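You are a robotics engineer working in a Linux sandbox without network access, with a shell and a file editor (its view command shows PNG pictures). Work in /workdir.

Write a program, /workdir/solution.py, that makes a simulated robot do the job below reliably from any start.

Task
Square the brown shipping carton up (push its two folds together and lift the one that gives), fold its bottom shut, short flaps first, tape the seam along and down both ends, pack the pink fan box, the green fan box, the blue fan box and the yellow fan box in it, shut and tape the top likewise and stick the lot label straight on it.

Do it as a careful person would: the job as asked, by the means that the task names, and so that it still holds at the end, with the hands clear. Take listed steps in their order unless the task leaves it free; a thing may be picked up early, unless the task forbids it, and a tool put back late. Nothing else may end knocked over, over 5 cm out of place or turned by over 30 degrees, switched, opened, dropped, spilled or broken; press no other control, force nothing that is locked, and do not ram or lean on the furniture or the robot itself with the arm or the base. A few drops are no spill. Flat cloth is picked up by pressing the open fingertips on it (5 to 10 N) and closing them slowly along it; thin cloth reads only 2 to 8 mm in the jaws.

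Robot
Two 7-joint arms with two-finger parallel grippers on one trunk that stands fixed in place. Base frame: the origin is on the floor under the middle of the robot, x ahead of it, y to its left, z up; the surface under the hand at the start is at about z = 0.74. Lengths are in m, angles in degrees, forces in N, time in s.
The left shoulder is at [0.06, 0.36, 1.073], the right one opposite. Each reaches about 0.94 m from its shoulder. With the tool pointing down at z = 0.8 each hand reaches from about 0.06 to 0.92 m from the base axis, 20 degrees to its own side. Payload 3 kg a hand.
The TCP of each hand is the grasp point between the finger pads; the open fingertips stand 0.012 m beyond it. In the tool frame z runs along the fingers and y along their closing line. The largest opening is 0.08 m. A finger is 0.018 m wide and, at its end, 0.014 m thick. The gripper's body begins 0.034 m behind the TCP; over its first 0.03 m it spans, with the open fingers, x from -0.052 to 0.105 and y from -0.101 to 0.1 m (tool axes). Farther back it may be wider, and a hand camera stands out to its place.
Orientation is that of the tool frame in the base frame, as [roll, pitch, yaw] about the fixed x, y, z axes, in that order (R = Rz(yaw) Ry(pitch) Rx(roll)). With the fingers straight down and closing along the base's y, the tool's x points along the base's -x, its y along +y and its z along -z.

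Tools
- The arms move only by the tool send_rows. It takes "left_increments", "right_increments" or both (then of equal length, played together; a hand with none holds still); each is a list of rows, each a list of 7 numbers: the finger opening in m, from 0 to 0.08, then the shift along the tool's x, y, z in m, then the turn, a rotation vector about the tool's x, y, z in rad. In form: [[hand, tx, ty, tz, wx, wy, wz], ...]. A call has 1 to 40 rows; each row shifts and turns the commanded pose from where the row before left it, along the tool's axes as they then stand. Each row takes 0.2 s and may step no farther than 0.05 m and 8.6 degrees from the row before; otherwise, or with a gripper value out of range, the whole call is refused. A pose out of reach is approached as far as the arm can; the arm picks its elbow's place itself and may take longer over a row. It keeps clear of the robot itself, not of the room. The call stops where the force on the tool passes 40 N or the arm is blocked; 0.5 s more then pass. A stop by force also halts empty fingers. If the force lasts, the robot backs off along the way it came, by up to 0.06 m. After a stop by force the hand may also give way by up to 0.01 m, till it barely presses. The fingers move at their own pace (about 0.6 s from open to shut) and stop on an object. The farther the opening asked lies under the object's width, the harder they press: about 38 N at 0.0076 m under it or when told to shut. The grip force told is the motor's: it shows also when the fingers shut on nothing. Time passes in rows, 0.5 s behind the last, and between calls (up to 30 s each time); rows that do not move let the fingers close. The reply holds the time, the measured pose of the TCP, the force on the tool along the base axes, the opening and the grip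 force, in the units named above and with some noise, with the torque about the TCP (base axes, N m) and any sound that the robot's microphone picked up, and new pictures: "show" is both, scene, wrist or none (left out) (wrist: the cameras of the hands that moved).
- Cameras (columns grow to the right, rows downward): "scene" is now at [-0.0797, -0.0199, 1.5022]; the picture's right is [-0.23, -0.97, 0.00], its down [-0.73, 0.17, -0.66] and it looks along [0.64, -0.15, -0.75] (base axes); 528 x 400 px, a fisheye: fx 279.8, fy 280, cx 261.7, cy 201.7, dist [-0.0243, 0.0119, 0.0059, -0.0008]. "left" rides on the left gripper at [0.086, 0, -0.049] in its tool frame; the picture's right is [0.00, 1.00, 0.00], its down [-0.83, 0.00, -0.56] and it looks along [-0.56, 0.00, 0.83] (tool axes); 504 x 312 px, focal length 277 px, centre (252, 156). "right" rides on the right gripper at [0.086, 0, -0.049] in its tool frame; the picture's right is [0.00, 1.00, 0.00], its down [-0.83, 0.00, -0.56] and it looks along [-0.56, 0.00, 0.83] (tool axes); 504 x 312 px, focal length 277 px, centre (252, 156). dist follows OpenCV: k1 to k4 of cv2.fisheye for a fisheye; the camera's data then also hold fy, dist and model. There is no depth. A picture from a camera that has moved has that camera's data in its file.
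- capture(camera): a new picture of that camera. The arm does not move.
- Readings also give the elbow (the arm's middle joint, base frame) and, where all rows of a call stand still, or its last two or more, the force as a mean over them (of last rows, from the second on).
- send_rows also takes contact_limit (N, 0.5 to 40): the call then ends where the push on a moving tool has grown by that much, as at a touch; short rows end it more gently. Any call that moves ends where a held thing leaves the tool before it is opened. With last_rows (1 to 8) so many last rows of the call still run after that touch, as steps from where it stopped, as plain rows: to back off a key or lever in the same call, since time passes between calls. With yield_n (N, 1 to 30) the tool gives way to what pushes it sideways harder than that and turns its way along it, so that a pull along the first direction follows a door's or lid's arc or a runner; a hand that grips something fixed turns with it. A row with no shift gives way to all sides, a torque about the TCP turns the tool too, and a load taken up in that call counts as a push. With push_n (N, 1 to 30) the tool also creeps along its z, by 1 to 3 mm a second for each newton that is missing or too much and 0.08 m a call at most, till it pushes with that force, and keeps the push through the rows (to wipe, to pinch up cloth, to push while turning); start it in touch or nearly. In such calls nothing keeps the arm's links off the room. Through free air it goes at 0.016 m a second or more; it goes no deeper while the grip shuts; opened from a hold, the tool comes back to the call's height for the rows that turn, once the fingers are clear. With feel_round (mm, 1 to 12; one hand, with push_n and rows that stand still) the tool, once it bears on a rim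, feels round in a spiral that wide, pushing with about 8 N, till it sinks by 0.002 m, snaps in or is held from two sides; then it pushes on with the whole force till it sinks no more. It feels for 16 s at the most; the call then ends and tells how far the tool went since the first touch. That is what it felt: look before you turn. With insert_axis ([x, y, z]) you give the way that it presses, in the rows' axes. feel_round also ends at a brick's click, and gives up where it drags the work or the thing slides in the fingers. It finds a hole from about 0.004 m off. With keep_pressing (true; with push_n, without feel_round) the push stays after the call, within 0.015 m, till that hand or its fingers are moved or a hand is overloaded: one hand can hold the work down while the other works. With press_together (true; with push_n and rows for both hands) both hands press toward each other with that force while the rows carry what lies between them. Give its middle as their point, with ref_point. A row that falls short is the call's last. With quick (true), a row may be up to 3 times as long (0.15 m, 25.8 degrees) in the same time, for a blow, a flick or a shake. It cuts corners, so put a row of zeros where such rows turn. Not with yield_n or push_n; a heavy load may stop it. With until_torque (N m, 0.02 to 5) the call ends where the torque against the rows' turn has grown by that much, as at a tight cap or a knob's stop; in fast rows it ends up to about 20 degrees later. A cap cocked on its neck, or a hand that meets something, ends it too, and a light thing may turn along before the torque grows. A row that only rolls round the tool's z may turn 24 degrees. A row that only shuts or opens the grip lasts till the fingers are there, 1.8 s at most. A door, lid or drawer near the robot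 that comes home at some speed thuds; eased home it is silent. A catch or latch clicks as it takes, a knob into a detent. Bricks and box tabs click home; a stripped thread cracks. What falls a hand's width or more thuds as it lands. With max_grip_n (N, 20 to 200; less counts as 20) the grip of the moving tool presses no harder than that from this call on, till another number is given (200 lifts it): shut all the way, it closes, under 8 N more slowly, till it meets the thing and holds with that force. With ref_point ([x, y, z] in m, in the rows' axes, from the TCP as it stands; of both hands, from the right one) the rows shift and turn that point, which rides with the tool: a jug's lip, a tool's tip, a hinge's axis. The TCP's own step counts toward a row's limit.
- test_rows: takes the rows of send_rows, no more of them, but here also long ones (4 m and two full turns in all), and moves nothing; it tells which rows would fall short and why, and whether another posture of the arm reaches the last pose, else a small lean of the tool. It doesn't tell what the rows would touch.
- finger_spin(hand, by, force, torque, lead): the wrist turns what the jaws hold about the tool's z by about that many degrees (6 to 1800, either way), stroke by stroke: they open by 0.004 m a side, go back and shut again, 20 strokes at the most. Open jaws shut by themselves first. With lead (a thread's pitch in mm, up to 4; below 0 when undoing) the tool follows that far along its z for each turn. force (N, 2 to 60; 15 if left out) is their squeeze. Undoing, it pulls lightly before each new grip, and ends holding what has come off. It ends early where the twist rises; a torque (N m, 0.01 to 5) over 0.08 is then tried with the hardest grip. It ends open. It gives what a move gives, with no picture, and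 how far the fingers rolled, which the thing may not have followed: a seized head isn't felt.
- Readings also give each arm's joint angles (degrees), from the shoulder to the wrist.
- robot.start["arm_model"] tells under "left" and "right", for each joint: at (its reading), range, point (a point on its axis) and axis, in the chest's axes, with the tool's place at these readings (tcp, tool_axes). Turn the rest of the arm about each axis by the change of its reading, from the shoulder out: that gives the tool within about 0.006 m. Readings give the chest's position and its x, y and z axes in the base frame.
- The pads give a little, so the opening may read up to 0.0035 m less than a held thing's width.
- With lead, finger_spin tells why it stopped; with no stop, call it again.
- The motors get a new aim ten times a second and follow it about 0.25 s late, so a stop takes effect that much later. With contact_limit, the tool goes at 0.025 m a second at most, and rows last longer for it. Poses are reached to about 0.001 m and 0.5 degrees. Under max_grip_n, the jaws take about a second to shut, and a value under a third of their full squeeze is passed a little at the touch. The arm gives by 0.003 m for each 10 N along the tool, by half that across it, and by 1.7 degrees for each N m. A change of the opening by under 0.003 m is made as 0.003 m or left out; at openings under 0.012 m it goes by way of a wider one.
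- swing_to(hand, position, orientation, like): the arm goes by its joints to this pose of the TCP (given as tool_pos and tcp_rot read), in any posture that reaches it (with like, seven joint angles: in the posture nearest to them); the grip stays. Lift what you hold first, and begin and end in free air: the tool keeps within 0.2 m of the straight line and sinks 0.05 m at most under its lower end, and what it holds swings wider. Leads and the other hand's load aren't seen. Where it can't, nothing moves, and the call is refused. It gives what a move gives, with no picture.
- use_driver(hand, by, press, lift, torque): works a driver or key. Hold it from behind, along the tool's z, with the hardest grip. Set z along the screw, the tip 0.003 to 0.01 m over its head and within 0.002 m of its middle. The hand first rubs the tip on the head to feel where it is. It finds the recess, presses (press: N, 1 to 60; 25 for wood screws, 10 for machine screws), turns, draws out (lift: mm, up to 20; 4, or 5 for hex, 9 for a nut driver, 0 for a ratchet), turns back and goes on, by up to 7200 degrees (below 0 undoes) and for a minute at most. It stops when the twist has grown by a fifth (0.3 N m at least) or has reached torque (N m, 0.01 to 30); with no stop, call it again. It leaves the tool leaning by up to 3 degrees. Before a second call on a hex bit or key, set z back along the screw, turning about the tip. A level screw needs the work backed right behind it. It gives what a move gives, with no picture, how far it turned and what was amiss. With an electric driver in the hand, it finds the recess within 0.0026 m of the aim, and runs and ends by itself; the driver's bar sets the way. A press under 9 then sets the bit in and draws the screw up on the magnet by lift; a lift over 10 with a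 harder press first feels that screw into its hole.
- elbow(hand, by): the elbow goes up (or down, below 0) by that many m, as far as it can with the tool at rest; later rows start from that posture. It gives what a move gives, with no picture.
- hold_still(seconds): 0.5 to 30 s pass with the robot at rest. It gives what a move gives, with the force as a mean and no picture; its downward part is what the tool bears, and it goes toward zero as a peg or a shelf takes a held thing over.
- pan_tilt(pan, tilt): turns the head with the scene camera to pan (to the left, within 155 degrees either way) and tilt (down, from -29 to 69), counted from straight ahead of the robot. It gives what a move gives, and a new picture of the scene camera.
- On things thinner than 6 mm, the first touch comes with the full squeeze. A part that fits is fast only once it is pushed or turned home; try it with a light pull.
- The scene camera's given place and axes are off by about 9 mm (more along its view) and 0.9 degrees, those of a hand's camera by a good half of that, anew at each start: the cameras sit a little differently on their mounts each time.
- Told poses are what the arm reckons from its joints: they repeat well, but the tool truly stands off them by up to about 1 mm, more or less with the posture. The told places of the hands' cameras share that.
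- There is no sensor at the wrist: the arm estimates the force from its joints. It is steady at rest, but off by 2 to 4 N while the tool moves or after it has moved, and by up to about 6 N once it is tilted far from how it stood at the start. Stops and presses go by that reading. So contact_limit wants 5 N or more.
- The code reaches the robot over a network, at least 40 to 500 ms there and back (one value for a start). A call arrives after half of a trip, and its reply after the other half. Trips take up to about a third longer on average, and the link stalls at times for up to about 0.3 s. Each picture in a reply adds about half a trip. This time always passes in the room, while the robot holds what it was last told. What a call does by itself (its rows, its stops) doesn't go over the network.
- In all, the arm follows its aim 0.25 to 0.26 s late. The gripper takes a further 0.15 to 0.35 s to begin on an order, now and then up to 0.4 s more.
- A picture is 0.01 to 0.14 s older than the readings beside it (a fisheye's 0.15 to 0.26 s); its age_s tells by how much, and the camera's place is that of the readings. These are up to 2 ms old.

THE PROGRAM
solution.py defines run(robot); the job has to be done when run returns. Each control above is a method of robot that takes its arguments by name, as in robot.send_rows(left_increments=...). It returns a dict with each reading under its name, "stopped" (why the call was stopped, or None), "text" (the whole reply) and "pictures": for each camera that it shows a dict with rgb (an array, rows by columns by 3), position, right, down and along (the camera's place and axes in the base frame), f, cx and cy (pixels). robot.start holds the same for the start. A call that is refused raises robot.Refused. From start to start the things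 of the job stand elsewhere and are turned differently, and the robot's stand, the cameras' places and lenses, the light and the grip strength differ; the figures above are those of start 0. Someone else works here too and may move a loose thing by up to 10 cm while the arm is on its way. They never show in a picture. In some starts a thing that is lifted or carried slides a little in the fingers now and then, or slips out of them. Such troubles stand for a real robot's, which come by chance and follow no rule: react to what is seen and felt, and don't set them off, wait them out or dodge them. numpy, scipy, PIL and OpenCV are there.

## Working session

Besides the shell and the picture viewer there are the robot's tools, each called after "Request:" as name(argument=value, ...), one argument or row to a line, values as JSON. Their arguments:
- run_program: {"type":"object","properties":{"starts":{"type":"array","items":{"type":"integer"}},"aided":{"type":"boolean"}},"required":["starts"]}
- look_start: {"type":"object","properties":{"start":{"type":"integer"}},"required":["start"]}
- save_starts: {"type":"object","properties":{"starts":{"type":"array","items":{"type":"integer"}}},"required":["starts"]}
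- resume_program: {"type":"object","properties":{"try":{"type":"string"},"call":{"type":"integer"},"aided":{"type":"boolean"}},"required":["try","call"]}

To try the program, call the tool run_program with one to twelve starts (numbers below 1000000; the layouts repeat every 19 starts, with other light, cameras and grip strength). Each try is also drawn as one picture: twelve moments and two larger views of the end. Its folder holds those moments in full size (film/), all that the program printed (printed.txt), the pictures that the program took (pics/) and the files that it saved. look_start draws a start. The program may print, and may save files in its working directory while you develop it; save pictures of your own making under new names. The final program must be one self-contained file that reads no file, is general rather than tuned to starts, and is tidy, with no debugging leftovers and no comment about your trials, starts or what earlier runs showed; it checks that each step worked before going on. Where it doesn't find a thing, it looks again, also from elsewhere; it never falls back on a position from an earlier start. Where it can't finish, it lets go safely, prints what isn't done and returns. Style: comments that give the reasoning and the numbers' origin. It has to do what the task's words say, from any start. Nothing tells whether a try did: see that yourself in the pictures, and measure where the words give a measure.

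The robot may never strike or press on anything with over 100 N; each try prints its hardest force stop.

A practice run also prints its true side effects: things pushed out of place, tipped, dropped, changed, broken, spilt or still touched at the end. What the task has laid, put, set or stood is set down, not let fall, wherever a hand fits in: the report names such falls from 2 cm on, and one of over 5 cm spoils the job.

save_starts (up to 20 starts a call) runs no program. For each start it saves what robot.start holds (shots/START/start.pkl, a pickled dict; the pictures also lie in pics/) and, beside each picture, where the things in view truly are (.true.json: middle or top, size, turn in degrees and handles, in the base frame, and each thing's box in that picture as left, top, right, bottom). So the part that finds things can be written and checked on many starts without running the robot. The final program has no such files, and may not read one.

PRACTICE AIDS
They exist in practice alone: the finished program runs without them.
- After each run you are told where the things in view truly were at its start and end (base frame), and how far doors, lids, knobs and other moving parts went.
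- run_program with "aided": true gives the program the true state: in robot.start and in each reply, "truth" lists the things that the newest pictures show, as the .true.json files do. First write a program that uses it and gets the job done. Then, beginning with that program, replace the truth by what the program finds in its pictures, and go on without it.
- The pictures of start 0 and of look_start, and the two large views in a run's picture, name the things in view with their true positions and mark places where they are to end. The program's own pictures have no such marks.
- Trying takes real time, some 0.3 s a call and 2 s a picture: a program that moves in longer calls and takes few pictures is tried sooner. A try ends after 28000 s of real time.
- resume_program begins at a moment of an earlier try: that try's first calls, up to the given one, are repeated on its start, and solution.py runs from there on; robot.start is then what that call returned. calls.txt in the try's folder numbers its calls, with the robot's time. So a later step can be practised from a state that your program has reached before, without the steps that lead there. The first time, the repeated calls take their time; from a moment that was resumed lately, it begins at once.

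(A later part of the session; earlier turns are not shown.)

```bash
cd /workdir; for f in lib0.py lib1.py lib2.py lib3.py lib4.py lib5.py; do echo "#### $f"; cat $f; done
```

```text
#### lib0.py
import numpy as np, cv2, math
from scipy.spatial.transform import Rotation as Rot, Slerp
np.set_printoptions(precision=4, suppress=True, linewidth=200)
def unit(v):
    v=np.asarray(v,float); return v/np.linalg.norm(v)
def frame(z,y=None,x=None):
    z=unit(z)
    if y is not None:
        y=np.asarray(y,float); y=unit(y-z*(y@z)); x=np.cross(y,z)
    else:
        x=np.asarray(x,float); x=unit(x-z*(x@z)); y=np.cross(z,x)
    return np.column_stack([x,y,z])
def rot(axis,deg): return Rot.from_rotvec(unit(axis)*math.radians(deg)).as_matrix()
DOWN=frame([0,0,-1],[0,1,0])
CAMP=np.array([0.086,0,-0.049]); CAMR=np.array([[0,1,0],[-0.8275,0,-0.5615],[-0.5615,0,0.8275]]).T
def cam_pose(eye,target,up=(0,0,1)):
    a=unit(np.asarray(target,float)-eye); d=-np.asarray(up,float); d=unit(d-a*(d@a)); r=np.cross(d,a)
    R=np.column_stack([r,d,a])@CAMR.T
    R=Rot.from_matrix(R).as_matrix()
    return np.asarray(eye,float)-R@CAMP,R
class Bot:
    def __init__(s,robot):
        s.r=robot; s.last=dict(robot.start); s.cmd={}; s.open={}
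        for h in('left','right'):
            s.cmd[h]=s.pose(h); s.open[h]=min(0.08,s.last[h+'_opening'])
    def pose(s,h):
        return np.array(s.last[h+'_tool_pos']),Rot.from_euler('xyz',s.last[h+'_tcp_rot'],degrees=True).as_matrix()
    def call(s,name,**k):
        r=getattr(s.r,name)(**k); s.last.pop('heard',None); s.last.update(r); return r
    def move(s,left=None,right=None,step=0.04,ang=7.5,**kw):
        """each: list of waypoints (p,R,opening); both lists of same length are played together"""
        W={h:w for h,w in(('left',left),('right',right)) if w is not None}
        for h in W:
            if isinstance(W[h],tuple): W[h]=[W[h]]
        n=max(len(w) for w in W.values())
        cur={h:s.cmd[h] for h in W}; rows={h:[] for h in W}; op=dict(s.open)
        for i in range(n):
            seg={}; m=1
            for h,w in W.items():
                p,R,o=(list(w[min(i,len(w)-1)])+[None,None])[:3]
                p=cur[h][0] if p is None else np.asarray(p,float); R=cur[h][1] if R is None else R
                if o is not None: op[h]=o
                rv=Rot.from_matrix(cur[h][1].T@R).as_rotvec()
                seg[h]=(p,R,rv)
                m=max(m,math.ceil(np.linalg.norm(p-cur[h][0])/step-1e-6),math.ceil(np.degrees(np.linalg.norm(rv))/ang-1e-6))
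            for h,(p,R,rv) in seg.items():
                p0,R0=cur[h]
                for k in range(m):
                    Rk=R0@Rot.from_rotvec(rv*k/m).as_matrix()
                    rows[h].append([float(op[h])]+[float(v) for v in Rk.T@(p-p0)/m]+[float(v) for v in rv/m])
                cur[h]=(p,R)
        N=len(next(iter(rows.values())))
        for a in range(0,N,40):
            r=s.call('send_rows',**{h+'_increments':rows[h][a:a+40] for h in W},**kw)
            short=[k+': '+str(v) for k,v in r.items() if 'reach' in k or 'short' in k]
            if r['stopped'] or short:
                print('STOP',r['stopped'],short)
                if not getattr(s,'lax',False): raise RuntimeError('stop')
                for h in W: s.cmd[h]=s.pose(h); s.open[h]=op[h]
                return r
        for h in W: s.cmd[h]=cur[h]; s.open[h]=op[h]
        return r
    def swing(s,h,p,R,**k):
        r=s.call('swing_to',hand=h,position=[float(v) for v in p],orientation=[float(v) for v in Rot.from_matrix(R).as_euler('xyz',degrees=True)],**k)
        s.cmd[h]=s.pose(h); return r
    def snap(s,c,name=None):
        r=s.call('capture',camera=c)
        if name: cv2.imwrite(name+'.png',r['pictures'][c]['rgb'][:,:,::-1])
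        return r
    def show(s,tag=''):
        L=s.last
        print(tag,'t',L['clock'],*[f"| {h[0]} {L[h+'_tool_pos']} {L[h+'_tcp_rot']} F{L[h+'_contact_force']} o{L[h+'_opening']} g{L[h+'_finger_force']}" for h in('left','right')])
def truth(r):
    t=r.get('truth')
    if isinstance(t,dict): t=t.get('things',t)
    return {x['name']:x for x in (t or [])}

import pickle
def keep(b,h,name):
    r=b.snap(h)
    pickle.dump((r['pictures'][h]),open(name+'.pkl','wb'))
    cv2.imwrite(name+'.png',r['pictures'][h]['rgb'][:,:,::-1]); return r
def angles(r):
    T=truth(r)
    s=' '.join(f"{n.replace('brown shipping carton ','').replace(' flap','').replace(' ','_')}={t['now']}" for n,t in T.items() if 'now' in t)
    c=T.get('brown shipping carton')
    return s+(f" C{c['centre']} yaw{c['yaw']} tilt{c['tilt']}" if c else '')
Z=np.array([0,0,1.]);X=np.array([1.,0,0]);Y=np.array([0,1.,0])
#### lib1.py
P_='brown shipping carton '
def A(b,keys=None,cam='scene'):
    T=truth(b.snap(cam)); c=T.get('brown shipping carton')
    s=' '.join(f"{''.join(w[0] for w in n[len(P_):].split())}={t['now']}" for n,t in sorted(T.items()) if 'now' in t)
    g=T.get('red tape gun')
    return s+(f" C{c['centre']} {c['yaw']} {c['tilt']}" if c else '')+(f" G{g['centre']} {g['yaw']} {g['tilt']}" if g else '')
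def F(b,tag='',hands=('left','right')):
    L=b.last; print(tag,*[f"| {h[0]} {L[h+'_tool_pos']} F{L[h+'_contact_force']} T{L[h+'_wrist_torque']} o{L[h+'_opening']}" for h in hands])
def short_flaps(b,C,e,rim):
    f=np.cross(e,Z); R=frame(-Z,y=e)
    def at(s,lat,h): return (np.array([*C[:2],rim+h+0.012])+s*e*(0.122-lat+0.054)+f*0.027,R,0.08)
    def both(L,**k): return b.move(left=[at(1,*a) for a in L],right=[at(-1,*a) for a in L],**k)
    both([(-0.02,0.13),(-0.015,0.07)])
    both([(0.0,0.07),(0.025,0.063),(0.045,0.048),(0.057,0.025),(0.06,0.002)],step=0.008); F(b,'90'); print(A(b))
    both([(0.06,-0.030)],step=0.005); F(b,'125'); print(A(b))
    both([(0.06,0.01)],step=0.01); both([(0.06,0.06),(0.03,0.14)]); print(A(b))
def long_flaps(b,C,e,rim):
    f=np.cross(e,Z)
    def at(s,a,r=0.062,off=0.0):
        t=np.radians(a); o=np.array([*C[:2],rim])+s*f*0.087
        R=frame(-Z*math.cos(.44)-s*f*math.sin(.44),x=s*f)
        tip=o+(-s*f*np.sin(t)+Z*np.cos(t))*r+(s*f*np.cos(t)+Z*np.sin(t))*(0.002+off)
        return (tip-R@np.array([-0.009 if a<65 else 0.009,0,0.012]),R,0.06)
    def both(L,**k): return b.move(left=[at(-1,*a) for a in L],right=[at(1,*a) for a in L],**k)
    up=lambda w,d:(w[0]+d,w[1],w[2])
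    b.move(left=up(at(-1,0,off=0.02),Z*0.1),right=up(at(1,0,off=0.02),Z*0.1))
    both([(0,0.062,0.02)])
    both([(a,) for a in range(0,61,10)]+[(66,0.047),(75,0.047),(82,0.047)],step=0.008); F(b,'82'); print(A(b))
    b.move(left=up(at(-1,82,0.047),Z*0.1-f*0.03),right=up(at(1,82,0.047),Z*0.1+f*0.03),step=0.015); print(A(b))
#### lib2.py
GRIP=np.array([-0.126,-0.017,0.003]); ROLLER=np.array([0.1415,-0.0505,0.0]); DELTA=60
RT=rot(Y,-DELTA)@DOWN@rot(Z,180)
def gunframe(gam,d):
    u=-d; g=math.radians(gam)
    gx=math.cos(g)*u+math.sin(g)*Z; gy=-math.sin(g)*u+math.cos(g)*Z; return np.column_stack([gx,gy,np.cross(gx,gy)])
def gunpose(roller,gam,d,out=0):
    Gm=gunframe(gam,d); p=roller+Gm@(GRIP-ROLLER)
    return p,rot(d,out)@Gm@RT
def G(b,cam='scene'):
    T=truth(b.snap(cam)); g=T.get('red tape gun'); return g and {k:v for k,v in g.items() if k not in('name','size','box')}
def J(b,h): return b.last[h+'_joint angles']
def FR(b,tag): 
    L=b.last; p,R=b.pose('right'); Gm=R@RT.T; print(tag,'roller',p-Gm@(GRIP-ROLLER),'F',L['right_contact_force'],'T',L['right_wrist_torque'],'o',L['right_opening'],'LF',L['left_contact_force'],L.get('heard',''))
def resume(b,h,p,R,o): b.cmd[h]=(p,R); b.open[h]=o
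def holder(P,d,dirn,lean,o=0.08):
    w=rot(Z,dirn)@(-d); t=math.radians(lean); R=frame(-Z*math.cos(t)-w*math.sin(t),x=-w)
    return P-R@[-0.009,0,0.012],R,o
#### lib3.py
TABLE=0.74
def sind(a): return math.sin(math.radians(a))
def cosd(a): return math.cos(math.radians(a))
def az(a): return np.array([cosd(a),sind(a),0.])
def JJ(b,tag=''): print(tag,'L',np.round(J(b,'left')).astype(int),'R',np.round(J(b,'right')).astype(int),'t',b.last['clock'])
def down(yaw): return rot(Z,yaw)@DOWN
def end_hand(side,c,e,roll,half,tilt=None):
    n=-side*e; u=rot(e,roll)@Z; t=6*cosd(roll) if tilt is None else tilt
    R=frame(n*cosd(t)-u*sind(t),x=u)
    return c-n*half-R@[0,0,0.012],R,0.016
def ends(b,L,**k): return b.move(left=[end_hand(1,*a) for a in L],right=[end_hand(-1,*a) for a in L],**k)
def turn(b,c0,a0,r0,c1,a1,r1):
    """c0,c1 grip points; a azimuth of e; r roll"""
    e0,e1=az(a0),az(a1); h=0.1178
    hi=lambda c:np.array([c[0],c[1],1.02])
    ends(b,[(hi(c0),e0,r0,0.15),(c0,e0,r0,0.14)]); ends(b,[(c0,e0,r0,0.128)],step=0.01); JJ(b,'near')
    ends(b,[(c0,e0,r0,h)],step=0.003); F(b,'touch')
    ends(b,[(c0+Z*0.02,e0,r0,h)],step=0.01)
    L=[(hi(c0),e0,r0,h)]+[(hi(c0+(c1-c0)*t),az(a0+(a1-a0)*t),r0+(r1-r0)*t,h) for t in np.linspace(0,1,19)[1:]]+[(c1+Z*0.012,e1,r1,h)]
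    ends(b,L,step=0.02); F(b,'turned'); JJ(b)
    ends(b,[(c1,e1,r1,h)],step=0.003); F(b,'low')
    ends(b,[(c1,e1,r1,0.13)],step=0.004)
    ends(b,[(c1,e1,r1,0.145),(hi(c1),e1,r1,0.16)])
def carton(b):
    T=truth(b.snap('scene')); g=lambda n:np.array(T[P_+n]['centre']) if P_+n in T else None
    print({n[len(P_):]:(t['centre'],t.get('now')) for n,t in T.items() if P_ in n and 'wall' in n},T.get(P_[:-1],{}).get('centre'),T.get(P_[:-1],{}).get('yaw'))
def short2(b,C,a,rim,deep):
    e=az(a); f=np.cross(e,Z); R=frame(-Z,y=e)
    def at(s,lat,h): return (np.array([*C[:2],rim+h+0.012])+s*e*(0.122-lat+0.054)+f*0.027,R,0.08)
    def both(L,**k): return b.move(left=[at(1,*a) for a in L],right=[at(-1,*a) for a in L],**k)
    go(b,'left',at(1,-0.02,0.17)); go(b,'right',at(-1,-0.02,0.17))
    both([(-0.02,0.15),(-0.015,0.07)]); JJ(b,'short')
    both([(0.0,0.07),(0.025,0.063),(0.045,0.048),(0.057,0.025),(0.06,0.002)],step=0.008); F(b,'90')
    P=[(0.06,-0.030),(0.05,-0.033),(0.042,-0.036),(0.036,-0.038)] if deep else [(0.06,-0.03),(0.055,-0.036)]
    both(P,step=0.004); F(b,'deep'); print(A(b))
    b.call('hold_still',seconds=12)
    both(P[::-1][1:]+[(0.06,0.01)],step=0.006); both([(0.06,0.06),(0.03,0.15)]); print(A(b))
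def flap_hand(C,a,rim,s,ang,r=0.062,off=0.0,lean=25):
    f=np.cross(az(a),Z); o=np.array([*C[:2],rim])+s*f*0.087
    R=frame(-Z*cosd(lean)-s*f*sind(lean),x=s*f)
    tip=o+(-s*f*sind(ang)+Z*cosd(ang))*r+(s*f*cosd(ang)+Z*sind(ang))*(0.002+off)
    return (tip-R@np.array([-0.009 if ang<90-lean else 0.009,0,0.012]),R,0.06)
up=lambda w,d:(w[0]+d,w[1],w[2])
def long2(b,C,a,rim):
    f=np.cross(az(a),Z); at=lambda s,*k:flap_hand(C,a,rim,s,*k)
    def both(L,**k): return b.move(left=[at(-1,*k) for k in L],right=[at(1,*k) for k in L],**k)
    p=b.cmd['right'][0]; w=up(at(1,0,0.062,0.02),Z*0.1)
    b.move(left=(b.cmd['left'][0]+az(a)*0.1-f*0.1+Z*0.03,None)); go(b,'right',up(w,Z*0.03-az(a)*0.1))
    b.move(left=up(at(-1,0,0.062,0.02),Z*0.1),right=w); JJ(b,'long')
    both([(0,0.062,0.02)])
    both([(k,) for k in range(0,61,10)]+[(66,0.047),(75,0.047),(84,0.047)],step=0.008); F(b,'84'); print(A(b))
    b.call('hold_still',seconds=10)
    b.move(left=up(at(-1,84,0.047),Z*0.1-f*0.03),right=up(at(1,84,0.047),Z*0.1+f*0.03),step=0.015); print(A(b))
    p=b.cmd['right'][0]
    b.move(right=(p-az(a)*0.2+Z*0.05,None)); go(b,'right',(np.array([0.5,-0.52,1.1]),down(10))); JJ(b,'long done')
def hold_pose(C,a,top,h,eh=0.07,dirn=55,lean=30):
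    w=az(a+dirn); R=frame(-Z*cosd(lean)-w*sind(lean),x=w)
    return np.array([*C[:2],top+h])-az(a)*eh-R@[0.009,0,0.012],R,0.08
GR=np.array([-0.130,-0.017,0.0])
def gun_pick(b,g0,yaw,pitch=65):
    Gm=rot(Z,yaw); R=Gm@DOWN; h=g0+Gm@GR
    b.move(right=[(h+Z*0.15,R,0.05),(h+Z*0.04,R,0.05)]); b.move(right=(h,R,0.05),step=0.015)
    b.move(right=[(h,R,0.0)]*6,max_grip_n=20)
    nose=g0+Gm@[0.1535,-0.017,-0.029]
    b.move(right=[(nose+rot(Gm@Y,k)@(h-nose),R) for k in np.linspace(0,pitch,14)[1:]],step=0.012)
    b.move(right=[(None,None,0.0)]*4,max_grip_n=200)
    b.move(right=(b.cmd['right'][0]+Z*0.08,R),step=0.02); F(b,'gun up',['right'])
def gun_state(b):
    """true gun frame in the tool frame"""
    g=G(b); p,R=b.pose('right'); hd=np.array(g['handles'][0]); c=np.array(g['centre']); print(g)
    v=R.T@(c-p); print('centre in tool',v,'delta',np.degrees(np.arctan2(v[2],-v[0])),'r',np.hypot(v[0],v[2]))
    return np.degrees(np.arctan2(v[2],-v[0])),np.hypot(v[0],v[2])
def gpose(roller,gam,d,dl,r=0.130):
    Gm=gunframe(gam,d); return roller+Gm@(np.array([-r,-0.017,0])-ROLLER),Gm@rot(Y,-dl)@DOWN,0.0
def FG(b,tag,C,d,dl,r):
    L=b.last; p,R=b.pose('right'); Gm=R@(rot(Y,-dl)@DOWN).T; ro=p-Gm@(np.array([-r,-0.017,0])-ROLLER)-C; Fo=np.array(L['right_contact_force']); s=np.cross(Z,d)
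    print(tag,'roller e,lat,h',np.round([ro@d,ro@s,ro[2]],4),'F',np.round([Fo@d,Fo@s,Fo[2]],1),'T',np.round(np.array(L['right_wrist_torque'])@s,2),'o',L['right_opening'],'LF',L['left_contact_force'],str(L.get('heard',''))[:60])
SHO={'left':np.array([0.06,0.36,1.073]),'right':np.array([0.06,-0.36,1.073])}
def go(b,h,w,j7=None):
    p,R=w[0],w[1]; s=1 if h=='right' else -1
    v=p-R[:,2]*0.2-SHO[h]; j1=s*math.degrees(math.atan2(v[1],v[0]))
    if R[2,2]<-0.5:
        yaw=s*math.degrees(math.atan2(-R[1,0],-R[0,0])); k=(j1-yaw+225)%360-225
        like=[j1,15,0,110,0,60,k]
    else: like=[j1,30,0,120,90,80,j7]
    b.swing(h,p,R,like=like); p1,R1=b.pose(h)
    print('go',h,np.round(like).astype(int),np.round(J(b,h)).astype(int),'err',np.round((p1-p)*1000,1),np.round(np.degrees(Rot.from_matrix(R1@R.T).as_rotvec()),2),b.last['stopped'] or '')
def turn(b,c0,a0,c1,a1):
    e0,e1=az(a0),az(a1); h=0.1182; r0,r1=-90,0
    hi=lambda c,z=1.02:np.array([c[0],c[1],z])
    for s,hd in((1,'left'),(-1,'right')): go(b,hd,end_hand(s,hi(c0,1.08),e0,r0,0.19),-70)
    ends(b,[(hi(c0),e0,r0,0.15),(c0,e0,r0,0.14)]); ends(b,[(c0,e0,r0,0.128)],step=0.01); JJ(b,'near'); F(b); print(end_hand(1,c0,e0,r0,.128)[0],end_hand(-1,c0,e0,r0,.128)[0])
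    ends(b,[(c0,e0,r0,h)],step=0.003); F(b,'touch')
    ends(b,[(c0+Z*0.02,e0,r0,h)],step=0.01)
    L=[(hi(c0),e0,r0,h)]+[(hi(c0+(c1-c0)*t),az(a0+(a1-a0)*t),r0+(r1-r0)*t,h) for t in np.linspace(0,1,19)[1:]]+[(c1+Z*0.012,e1,r1,h)]
    r=ends(b,L,step=0.02); F(b,'turned'); JJ(b)
    ends(b,[(c1,e1,r1,h)],step=0.003); F(b,'low')
    ends(b,[(c1,e1,r1,0.13)],step=0.004)
    ends(b,[(c1,e1,r1,0.145),(hi(c1,1.0),e1,r1,0.16),(hi(c1,1.1),e1,r1,0.2,30)]); JJ(b,'out')
def hold_pose(C,a,top,h,eh=0.055,dirn=57,lean=36):
    w=az(a+dirn); R=frame(-Z*cosd(lean)-w*sind(lean),x=-w)
    return np.array([*C[:2],top+h])-az(a)*eh-R@[-0.009,0,0.012],R,0.08
def tape_pose(C,d,dl,r,e,h,gam,phi,N):
    """roller centre at (e,h); surface normal phi (0 start wall, 90 top, 180 far wall); N wanted push"""
    n=-d*cosd(phi)+Z*sind(phi); ro=C+d*e+Z*h
    p,R,o=gpose(ro,gam,d,dl,r); soft=np.cross(np.cross(Z,d),unit(ro-p))
    return p-N*(0.0004*Z*n[2]+0.0003*n+0.0029*soft*(soft@n)),R,o
def tape(b,C,a,top,dl,r,N=5.5,leg=0.06):
    d=-az(a); C=np.array([*C[:2],top]); L=0.1238; rr=0.012
    W=lambda *k:tape_pose(C,d,dl,r,*k); P=lambda t:FG(b,t,C,d,dl,r)
    b.move(right=[(b.cmd['right'][0]*[1,1,0]+Z*(top+0.36),None),W(0.2,0.10,285,0,0)])
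    f=np.cross(az(a),Z)
    b.move(right=[up(W(0.1,0.10,280,0,0),f*0.08),up(W(-0.1,0.10,280,0,0),f*0.05),W(-0.17,0.05,280,0,0),W(-0.16,-leg,280,0,0)],step=0.03); JJ(b,'start'); P('free'); keep(b,'right','t0'); keep(b,'scene','s0')
    b.move(right=W(-L-rr,-leg,280,0,N),step=0.005); P('wall')
    b.move(right=W(-L-rr,-0.03,280,0,N),step=0.005); P('wall')
    b.move(right=W(-L-rr,-0.003,280,0,N),step=0.005); P('wall')
    for ph in (30,60,90):
        b.move(right=[W(-L-rr*cosd(k),rr*sind(k)-0.003*cosd(k),280,k,N) for k in (ph-20,ph-10,ph)],step=0.004); P(ph)
    b.move(right=W(-0.1,rr,280,90,N),step=0.005); P('top')
    b.move(right=W(-0.075,rr,280,90,N),step=0.005); P('top'); print(A(b)); keep(b,'right','t1')
    H=lambda *k,**kw:hold_pose(C,a,top,*k,**kw)
    b.move(left=[H(0.012),up(H(0.03),az(a+80)*0.12),up(H(0.03),az(a+60)*0.25)],step=0.02); print(A(b)); P('alone')
    for e in (-0.03,0.02,0.07,0.112):
        b.move(right=W(e,rr,280+32*(e+0.075)/0.187,90,N),step=0.006); P(e)
    H2=lambda h:H(h,eh=-0.02,dirn=35,lean=25)
    b.move(left=[up(H2(0.05),az(a+30)*0.12),H2(0.02)]); b.move(left=H2(-0.006),step=0.003); P('held'); JJ(b)
    for ph in (120,150,180):
        b.move(right=[W(L-rr*cosd(k),rr*sind(k)+0.003*cosd(k),312,k,N) for k in (ph-30,ph-20,ph-10,ph)],step=0.004); P(ph)
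    for h in (-0.03,-leg):
        b.move(right=W(L+rr,h,312,180,N),step=0.005); P(h)
    keep(b,'right','t2'); JJ(b)
    b.move(right=W(L+rr+0.09,-leg,312,180,0),step=0.008); P('off')
    b.move(right=W(0.25,0.05,290,180,0),left=[H2(0.03)]); P('away')
    b.move(left=up(H2(0.1),az(a+30)*0.25)); print(A(b)); keep(b,'scene','s3')
def tape(b,C,a,top,dl,r,N=5.8,leg=0.06):
    d=-az(a); C=np.array([*C[:2],top]); L=0.1238; rr=0.012
    W=lambda *k:tape_pose(C,d,dl,r,*k); P=lambda t:FG(b,t,C,d,dl,r)
    b.move(right=[(b.cmd['right'][0]*[1,1,0]+Z*(top+0.36),None),W(0.2,0.10,285,0,0)])
    f=np.cross(az(a),Z)
    b.move(right=[up(W(0.1,0.10,280,0,0),f*0.08),up(W(-0.1,0.10,280,0,0),f*0.05),W(-0.17,0.05,280,0,0),W(-0.16,-leg,280,0,0)],step=0.03); JJ(b,'start')
    b.move(right=W(-L-rr,-leg,280,0,6.3),step=0.005); P('wall')
    b.move(right=W(-L-rr,-0.006,280,0,6.3),step=0.005); P('wall')
    corner=lambda s,k,g:W(s*(L-0.008*sind(k)+rr*cosd(k)),rr*sind(k)-0.006*cosd(k),g,90+s*(90-k),N)
    for ph in (30,60,90):
        b.move(right=[corner(-1,k,280) for k in (ph-20,ph-10,ph)],step=0.004); P(ph)
    b.move(right=W(-0.075,rr,280,90,N),step=0.005); P('top')
    H=lambda *k,**kw:hold_pose(C,a,top,*k,**kw)
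    b.move(left=[H(0.02),up(H(0.05,0.03,57,20),-f*0.16)],step=0.02); JJ(b,'aside')
    b.move(right=[W(e,rr,280+42*(e+0.075)/0.187,90,N) for e in np.linspace(-0.075,0.112,8)[1:]],step=0.006); P('end')
    b.move(left=H(0.02,-0.02),step=0.02); b.move(left=H(-0.016,-0.02),step=0.004); P('held'); JJ(b)
    for e,h in ((0.132,-0.001),(0.145,0.0),(0.140,-0.012)):
        b.move(right=W(e,h,322,0,0),step=0.003); P((e,h))
    for h in (-0.014,-0.03,-leg):
        b.move(right=W(L+rr,h,322,180,9),step=0.005); P(h)
    keep(b,'right','t2'); JJ(b)
    b.move(right=W(L+rr+0.09,-leg,322,180,0),step=0.008); P('off')
    b.move(right=W(0.25,0.05,290,180,0),left=[H(0.03,-0.02)]); P('away')
    b.move(left=up(H(0.15,-0.12,57,15),-f*0.05)); go(b,'left',(np.array([0.5,0.2,1.1]),DOWN)); print(A(b)); keep(b,'scene','s3')
def gun_back(b,g0,yaw,dl,r):
    Gm=rot(Z,yaw); R=Gm@DOWN; h=g0+Gm@[-r,-0.017,0]; nose=g0+Gm@[0.1535,-0.017,-0.029]
    at=lambda k,z=0:(nose+Z*z+rot(Gm@Y,k)@(h-nose),R)
    b.move(right=[at(dl,0.1),at(dl,0.015)],step=0.03); b.move(right=at(dl,0.002),step=0.004); F(b,'nose',['right'])
    b.move(right=[at(dl,0.002)]*4,max_grip_n=20)
    b.move(right=[at(k) for k in np.linspace(dl,0,14)[1:]],step=0.012); F(b,'laid',['right']); print(G(b))
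    b.move(right=[(None,None,0.05)]*5,max_grip_n=200); b.move(right=(h+Z*0.2,R)); print(G(b))
def cpose(b,cam='scene'):
    T=truth(b.snap(cam)); c=T.get(P_[:-1])
    if c is None: return None
    a=c['yaw']+180; e=az(a); f=np.cross(e,Z); return np.array(c['centre'])+f*0.087,a,T
def end_hand(side,c,e,roll,half,tilt=None,tl=None):
    n=-side*e; u=rot(e,roll)@Z; t=6*cosd(roll) if tilt is None else tilt
    if side==1 and tl is not None: t=tl
    R=frame(n*cosd(t)-u*sind(t),x=u)
    return c-n*half+u*0.009-R@[0.009,0,0.012],R,0.02
def turn(b,c0,a0,c1,a1,tl=6):
    e0,e1=az(a0),az(a1); h=0.1175; r0,r1=-90,0
    hi=lambda c,z=1.02:np.array([c[0],c[1],z])
    for s,hd in((1,'left'),(-1,'right')): go(b,hd,end_hand(s,hi(c0,1.08),e0,r0,0.19),-70)
    ends(b,[(hi(c0),e0,r0,0.15),(c0,e0,r0,0.14)]); ends(b,[(c0,e0,r0,0.128)],step=0.01)
    ends(b,[(c0,e0,r0,h)],step=0.003); F(b,'touch')
    ends(b,[(c0+Z*0.02,e0,r0,h)],step=0.01)
    L=[(hi(c0),e0,r0,h)]+[(hi(c0+(c1-c0)*t),az(a0+(a1-a0)*t),r0+(r1-r0)*t,h) for t in np.linspace(0,1,19)[1:]]+[(c1+Z*0.035,e1,r1,h)]
    r=ends(b,L,step=0.02)
    ends(b,[(c1+Z*0.035*(1-t),e1,r1,h,6,6+(tl-6)*min(1,t*1.15)) for t in np.linspace(0,1,13)[1:]],step=0.003); F(b,'low')
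    ends(b,[(c1,e1,r1,0.13,6,tl)],step=0.004)
    ends(b,[(c1,e1,r1,0.145,6,tl),(hi(c1,1.0),e1,r1,0.16,6,tl),(hi(c1,1.1),e1,r1,0.2,30)]); JJ(b,'out')
#### lib4.py
def box_pick(b,c,yaw,off=0.018,z=0.771):
    us=[az(yaw),-az(yaw)]; u=min(us,key=lambda u:u@az(-20))
    R=frame(-Z,x=u); g=np.array([c[0],c[1],z])-u*off
    go(b,'left',(g+Z*0.12,R)); b.move(left=(g+Z*0.04,R,0.066)); b.move(left=(g,R,0.066),step=0.012)
    f0=b.call('hold_still',seconds=0.6)['left_mean force']
    b.move(left=[(g,R,0.0)],max_grip_n=20); b.move(left=[(g,R,0.0)]*3); F(b,'grip',['left'])
    b.move(left=(g+Z*0.06,R),step=0.015); print(f0,b.call('hold_still',seconds=0.6)['left_mean force']); F(b,'up',['left'])
    b.move(left=(g*[1,1,0]+Z*1.0,R))
def in_pose(C,a,de,th,z,o=None,df=0.027):
    e=az(a); f=np.cross(e,Z); R=frame(-Z*cosd(th)+e*sind(th),x=-f)
    return np.array([*C[:2],z])+e*de+f*df,R,o
def boxes(b,C,a,cam='left'):
    T=truth(b.snap(cam)); e=az(a); f=np.cross(e,Z)
    print({n[:2]:(round((np.array(t['centre'])-C)@e,3),round((np.array(t['centre'])-C)@f,3),t['centre'][2],round((t['yaw']-a)%180-90),t['tilt']) for n,t in T.items() if 'fan' in n and np.linalg.norm((np.array(t['centre'])-C)[:2])<0.15},T.get(P_[:-1],{}).get('centre'),T.get(P_[:-1],{}).get('yaw'))
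def short3(b,C,a,rim,P,wait):
    e=az(a); f=np.cross(e,Z); R=frame(-Z,y=e)
    def at(s,lat,h): return (np.array([*C[:2],rim+h+0.012])+s*e*(0.122-lat+0.054)+f*0.027,R,0.08)
    def both(L,**k): return b.move(left=[at(1,*a) for a in L],right=[at(-1,*a) for a in L],**k)
    go(b,'left',at(1,-0.02,0.17)); go(b,'right',at(-1,-0.02,0.17))
    both([(-0.02,0.15),(-0.015,0.07)])
    both([(0.0,0.07),(0.025,0.063),(0.045,0.048),(0.057,0.025),(0.06,0.002)],step=0.008); F(b,'90')
    both(P,step=0.004); F(b,'deep'); print(A(b))
    b.call('hold_still',seconds=wait)
    both(P[::-1][1:]+[(0.06,0.01)],step=0.006); both([(0.06,0.06),(0.03,0.15)]); print(A(b))
def pin_pose(C,a,rim,h,df,lean):
    f=np.cross(az(a),Z); R=frame(-Z*cosd(lean)-f*sind(lean),x=-f)
    return np.array([*C[:2],rim+h])+f*df-R@[-0.009,0,0.012],R,0.08
def corner_hand(s,C,a,rim,lat,h,df,roll,t=20):
    e=az(a); f=np.cross(e,Z); n=-s*e; u=rot(e,roll)@Z; R=frame(n*cosd(t)-u*sind(t),x=u)
    y=-0.054*np.sign(R[:,1]@f)
    return np.array([*C[:2],rim+h])+s*e*(0.122-lat)+f*df-R@[-0.009,y,0.012],R,0.08
def corner_hand(s,C,a,rim,lat,h,df,roll,o=0.08,outer=False,t=20):
    e=az(a); f=np.cross(e,Z); n=-s*e; u=rot(e,roll)@Z; R=frame(n*cosd(t)-u*sind(t),x=u)
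    y=(o/2 if outer else -o/2-0.014)*np.sign(R[:,1]@f)
    return np.array([*C[:2],rim+h])+s*e*(0.122-lat)+f*df-R@[-0.009,y,0.012],R,o
#### lib5.py
def lab_hand(T,u,th,o,side=1):
    """finger tips at T, pointing along u and th degrees down; camera to the left (side 1)"""
    R=frame(u*cosd(th)-Z*sind(th),x=side*np.cross(Z,u))
    return T-R@[0,0,0.012],R,o
def lab(b,cam='scene'):
    T=truth(b.snap(cam)); return {k:v for k,v in T.get('lot label',{}).items() if k not in('name','box')}
LIMITS=np.array([[-164,164],[-99,99],[-164,164],[45,174],[-164,164],[-33,179],[-209,119]],float)
def postures(hand,p,R):
    d3,a4,d5,a7,TL=0.316,0.0825,0.384,0.088,0.207
    L1,L2,B1,B2=math.hypot(d3,a4),math.hypot(d5,a4),math.atan2(a4,d3),math.atan2(a4,d5)
    dot=lambda a,b:(a*b).sum(-1,keepdims=True); sg=1 if hand=='right' else -1
    j7=np.radians(np.tile(np.arange(-207,119,3.),2))[:,None]; branch=np.repeat([1,-1],len(j7)//2)[:,None]
    x6=np.cos(j7)*R[:,0]-sg*np.sin(j7)*R[:,1]; y6=np.cross(R[:,2],x6)
    W=p-TL*R[:,2]+a7*x6; v=W-SHO[hand]; D=np.sqrt(dot(v,v)); e=v/D
    with np.errstate(invalid='ignore',divide='ignore'):
        j4=np.pi-np.arccos((L1**2+L2**2-D**2)/(2*L1*L2))+B1+B2
        af=np.arccos((L2**2+D**2-L1**2)/(2*L2*D))+B2
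        k=y6-e*dot(y6,e); kn=np.sqrt(dot(k,k)); k=k/kn
        c=dot(e,y6)/np.tan(af)/kn
        m=c*k+branch*np.sqrt(1-c*c)*np.cross(e,k)
    z4=np.cos(af)*e-np.sin(af)*m; y4=np.cross(m,e); x4=np.cross(y4,z4)
    z3=np.cos(j4)*z4-np.sin(j4)*x4; x3=np.cross(y4,z3)
    j5=np.arctan2(-dot(y6,x4),dot(y6,y4)); j6=np.arctan2(-dot(z4,x6),dot(z4,R[:,2]))
    j1=np.arctan2(z3[:,1:2],z3[:,:1]); j2=np.arccos(np.clip(z3[:,2:],-1,1)); j3=np.arctan2(y4[:,2:],-x3[:,2:])
    flip=abs(j1)>np.pi/2
    wrap=lambda a:(a+np.pi)%(2*np.pi)-np.pi
    q=np.degrees(np.hstack([sg*wrap(j1+np.pi*flip),np.where(flip,-j2,j2),sg*wrap(j3+np.pi*flip),j4,sg*j5,j6,j7]))
    side=np.degrees(np.arcsin(np.clip(y4[:,2],-1,1)))*sg
    margin=np.minimum(q-LIMITS[:,0],LIMITS[:,1]-q).min(1)
    ok=(margin>0)&(m[:,2]>0)
    return q[ok],margin[ok],side[ok]
def posture(hand,p,R):
    q,m,s=postures(hand,p,R)
    if not len(q): return None
    return q[np.argmin(abs(s)+3*np.maximum(0,30-m))]
def go2(b,h,w):
    q=posture(h,w[0],w[1]); b.swing(h,w[0],w[1],like=[float(v) for v in q]); print('go2',h,np.round(q).astype(int),np.round(J(b,h)).astype(int),b.last['stopped'] or '')
def go2(b,h,w):
    q=posture(h,w[0],w[1])
    try: b.swing(h,w[0],w[1],like=[float(v) for v in q])
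    except b.r.Refused as e:
        print('refused',e)
        p0=b.pose(h)[0]; m=(p0+w[0])/2; m[2]=max(p0[2],w[0][2])+0.03
        q0=np.array(J(b,h)); best=None
        for yaw in range(0,360,15):
            k=posture(h,m,down(yaw))
            if k is not None and (best is None or abs(k-(q+q0)/2).sum()<best[0]): best=(abs(k-(q+q0)/2).sum(),yaw,k)
        b.swing(h,m,down(best[1]),like=[float(v) for v in best[2]]); JJ(b,'via')
        b.swing(h,w[0],w[1],like=[float(v) for v in q])
    print('go2',h,np.round(q).astype(int),np.round(J(b,h)).astype(int),b.last['stopped'] or '')
```

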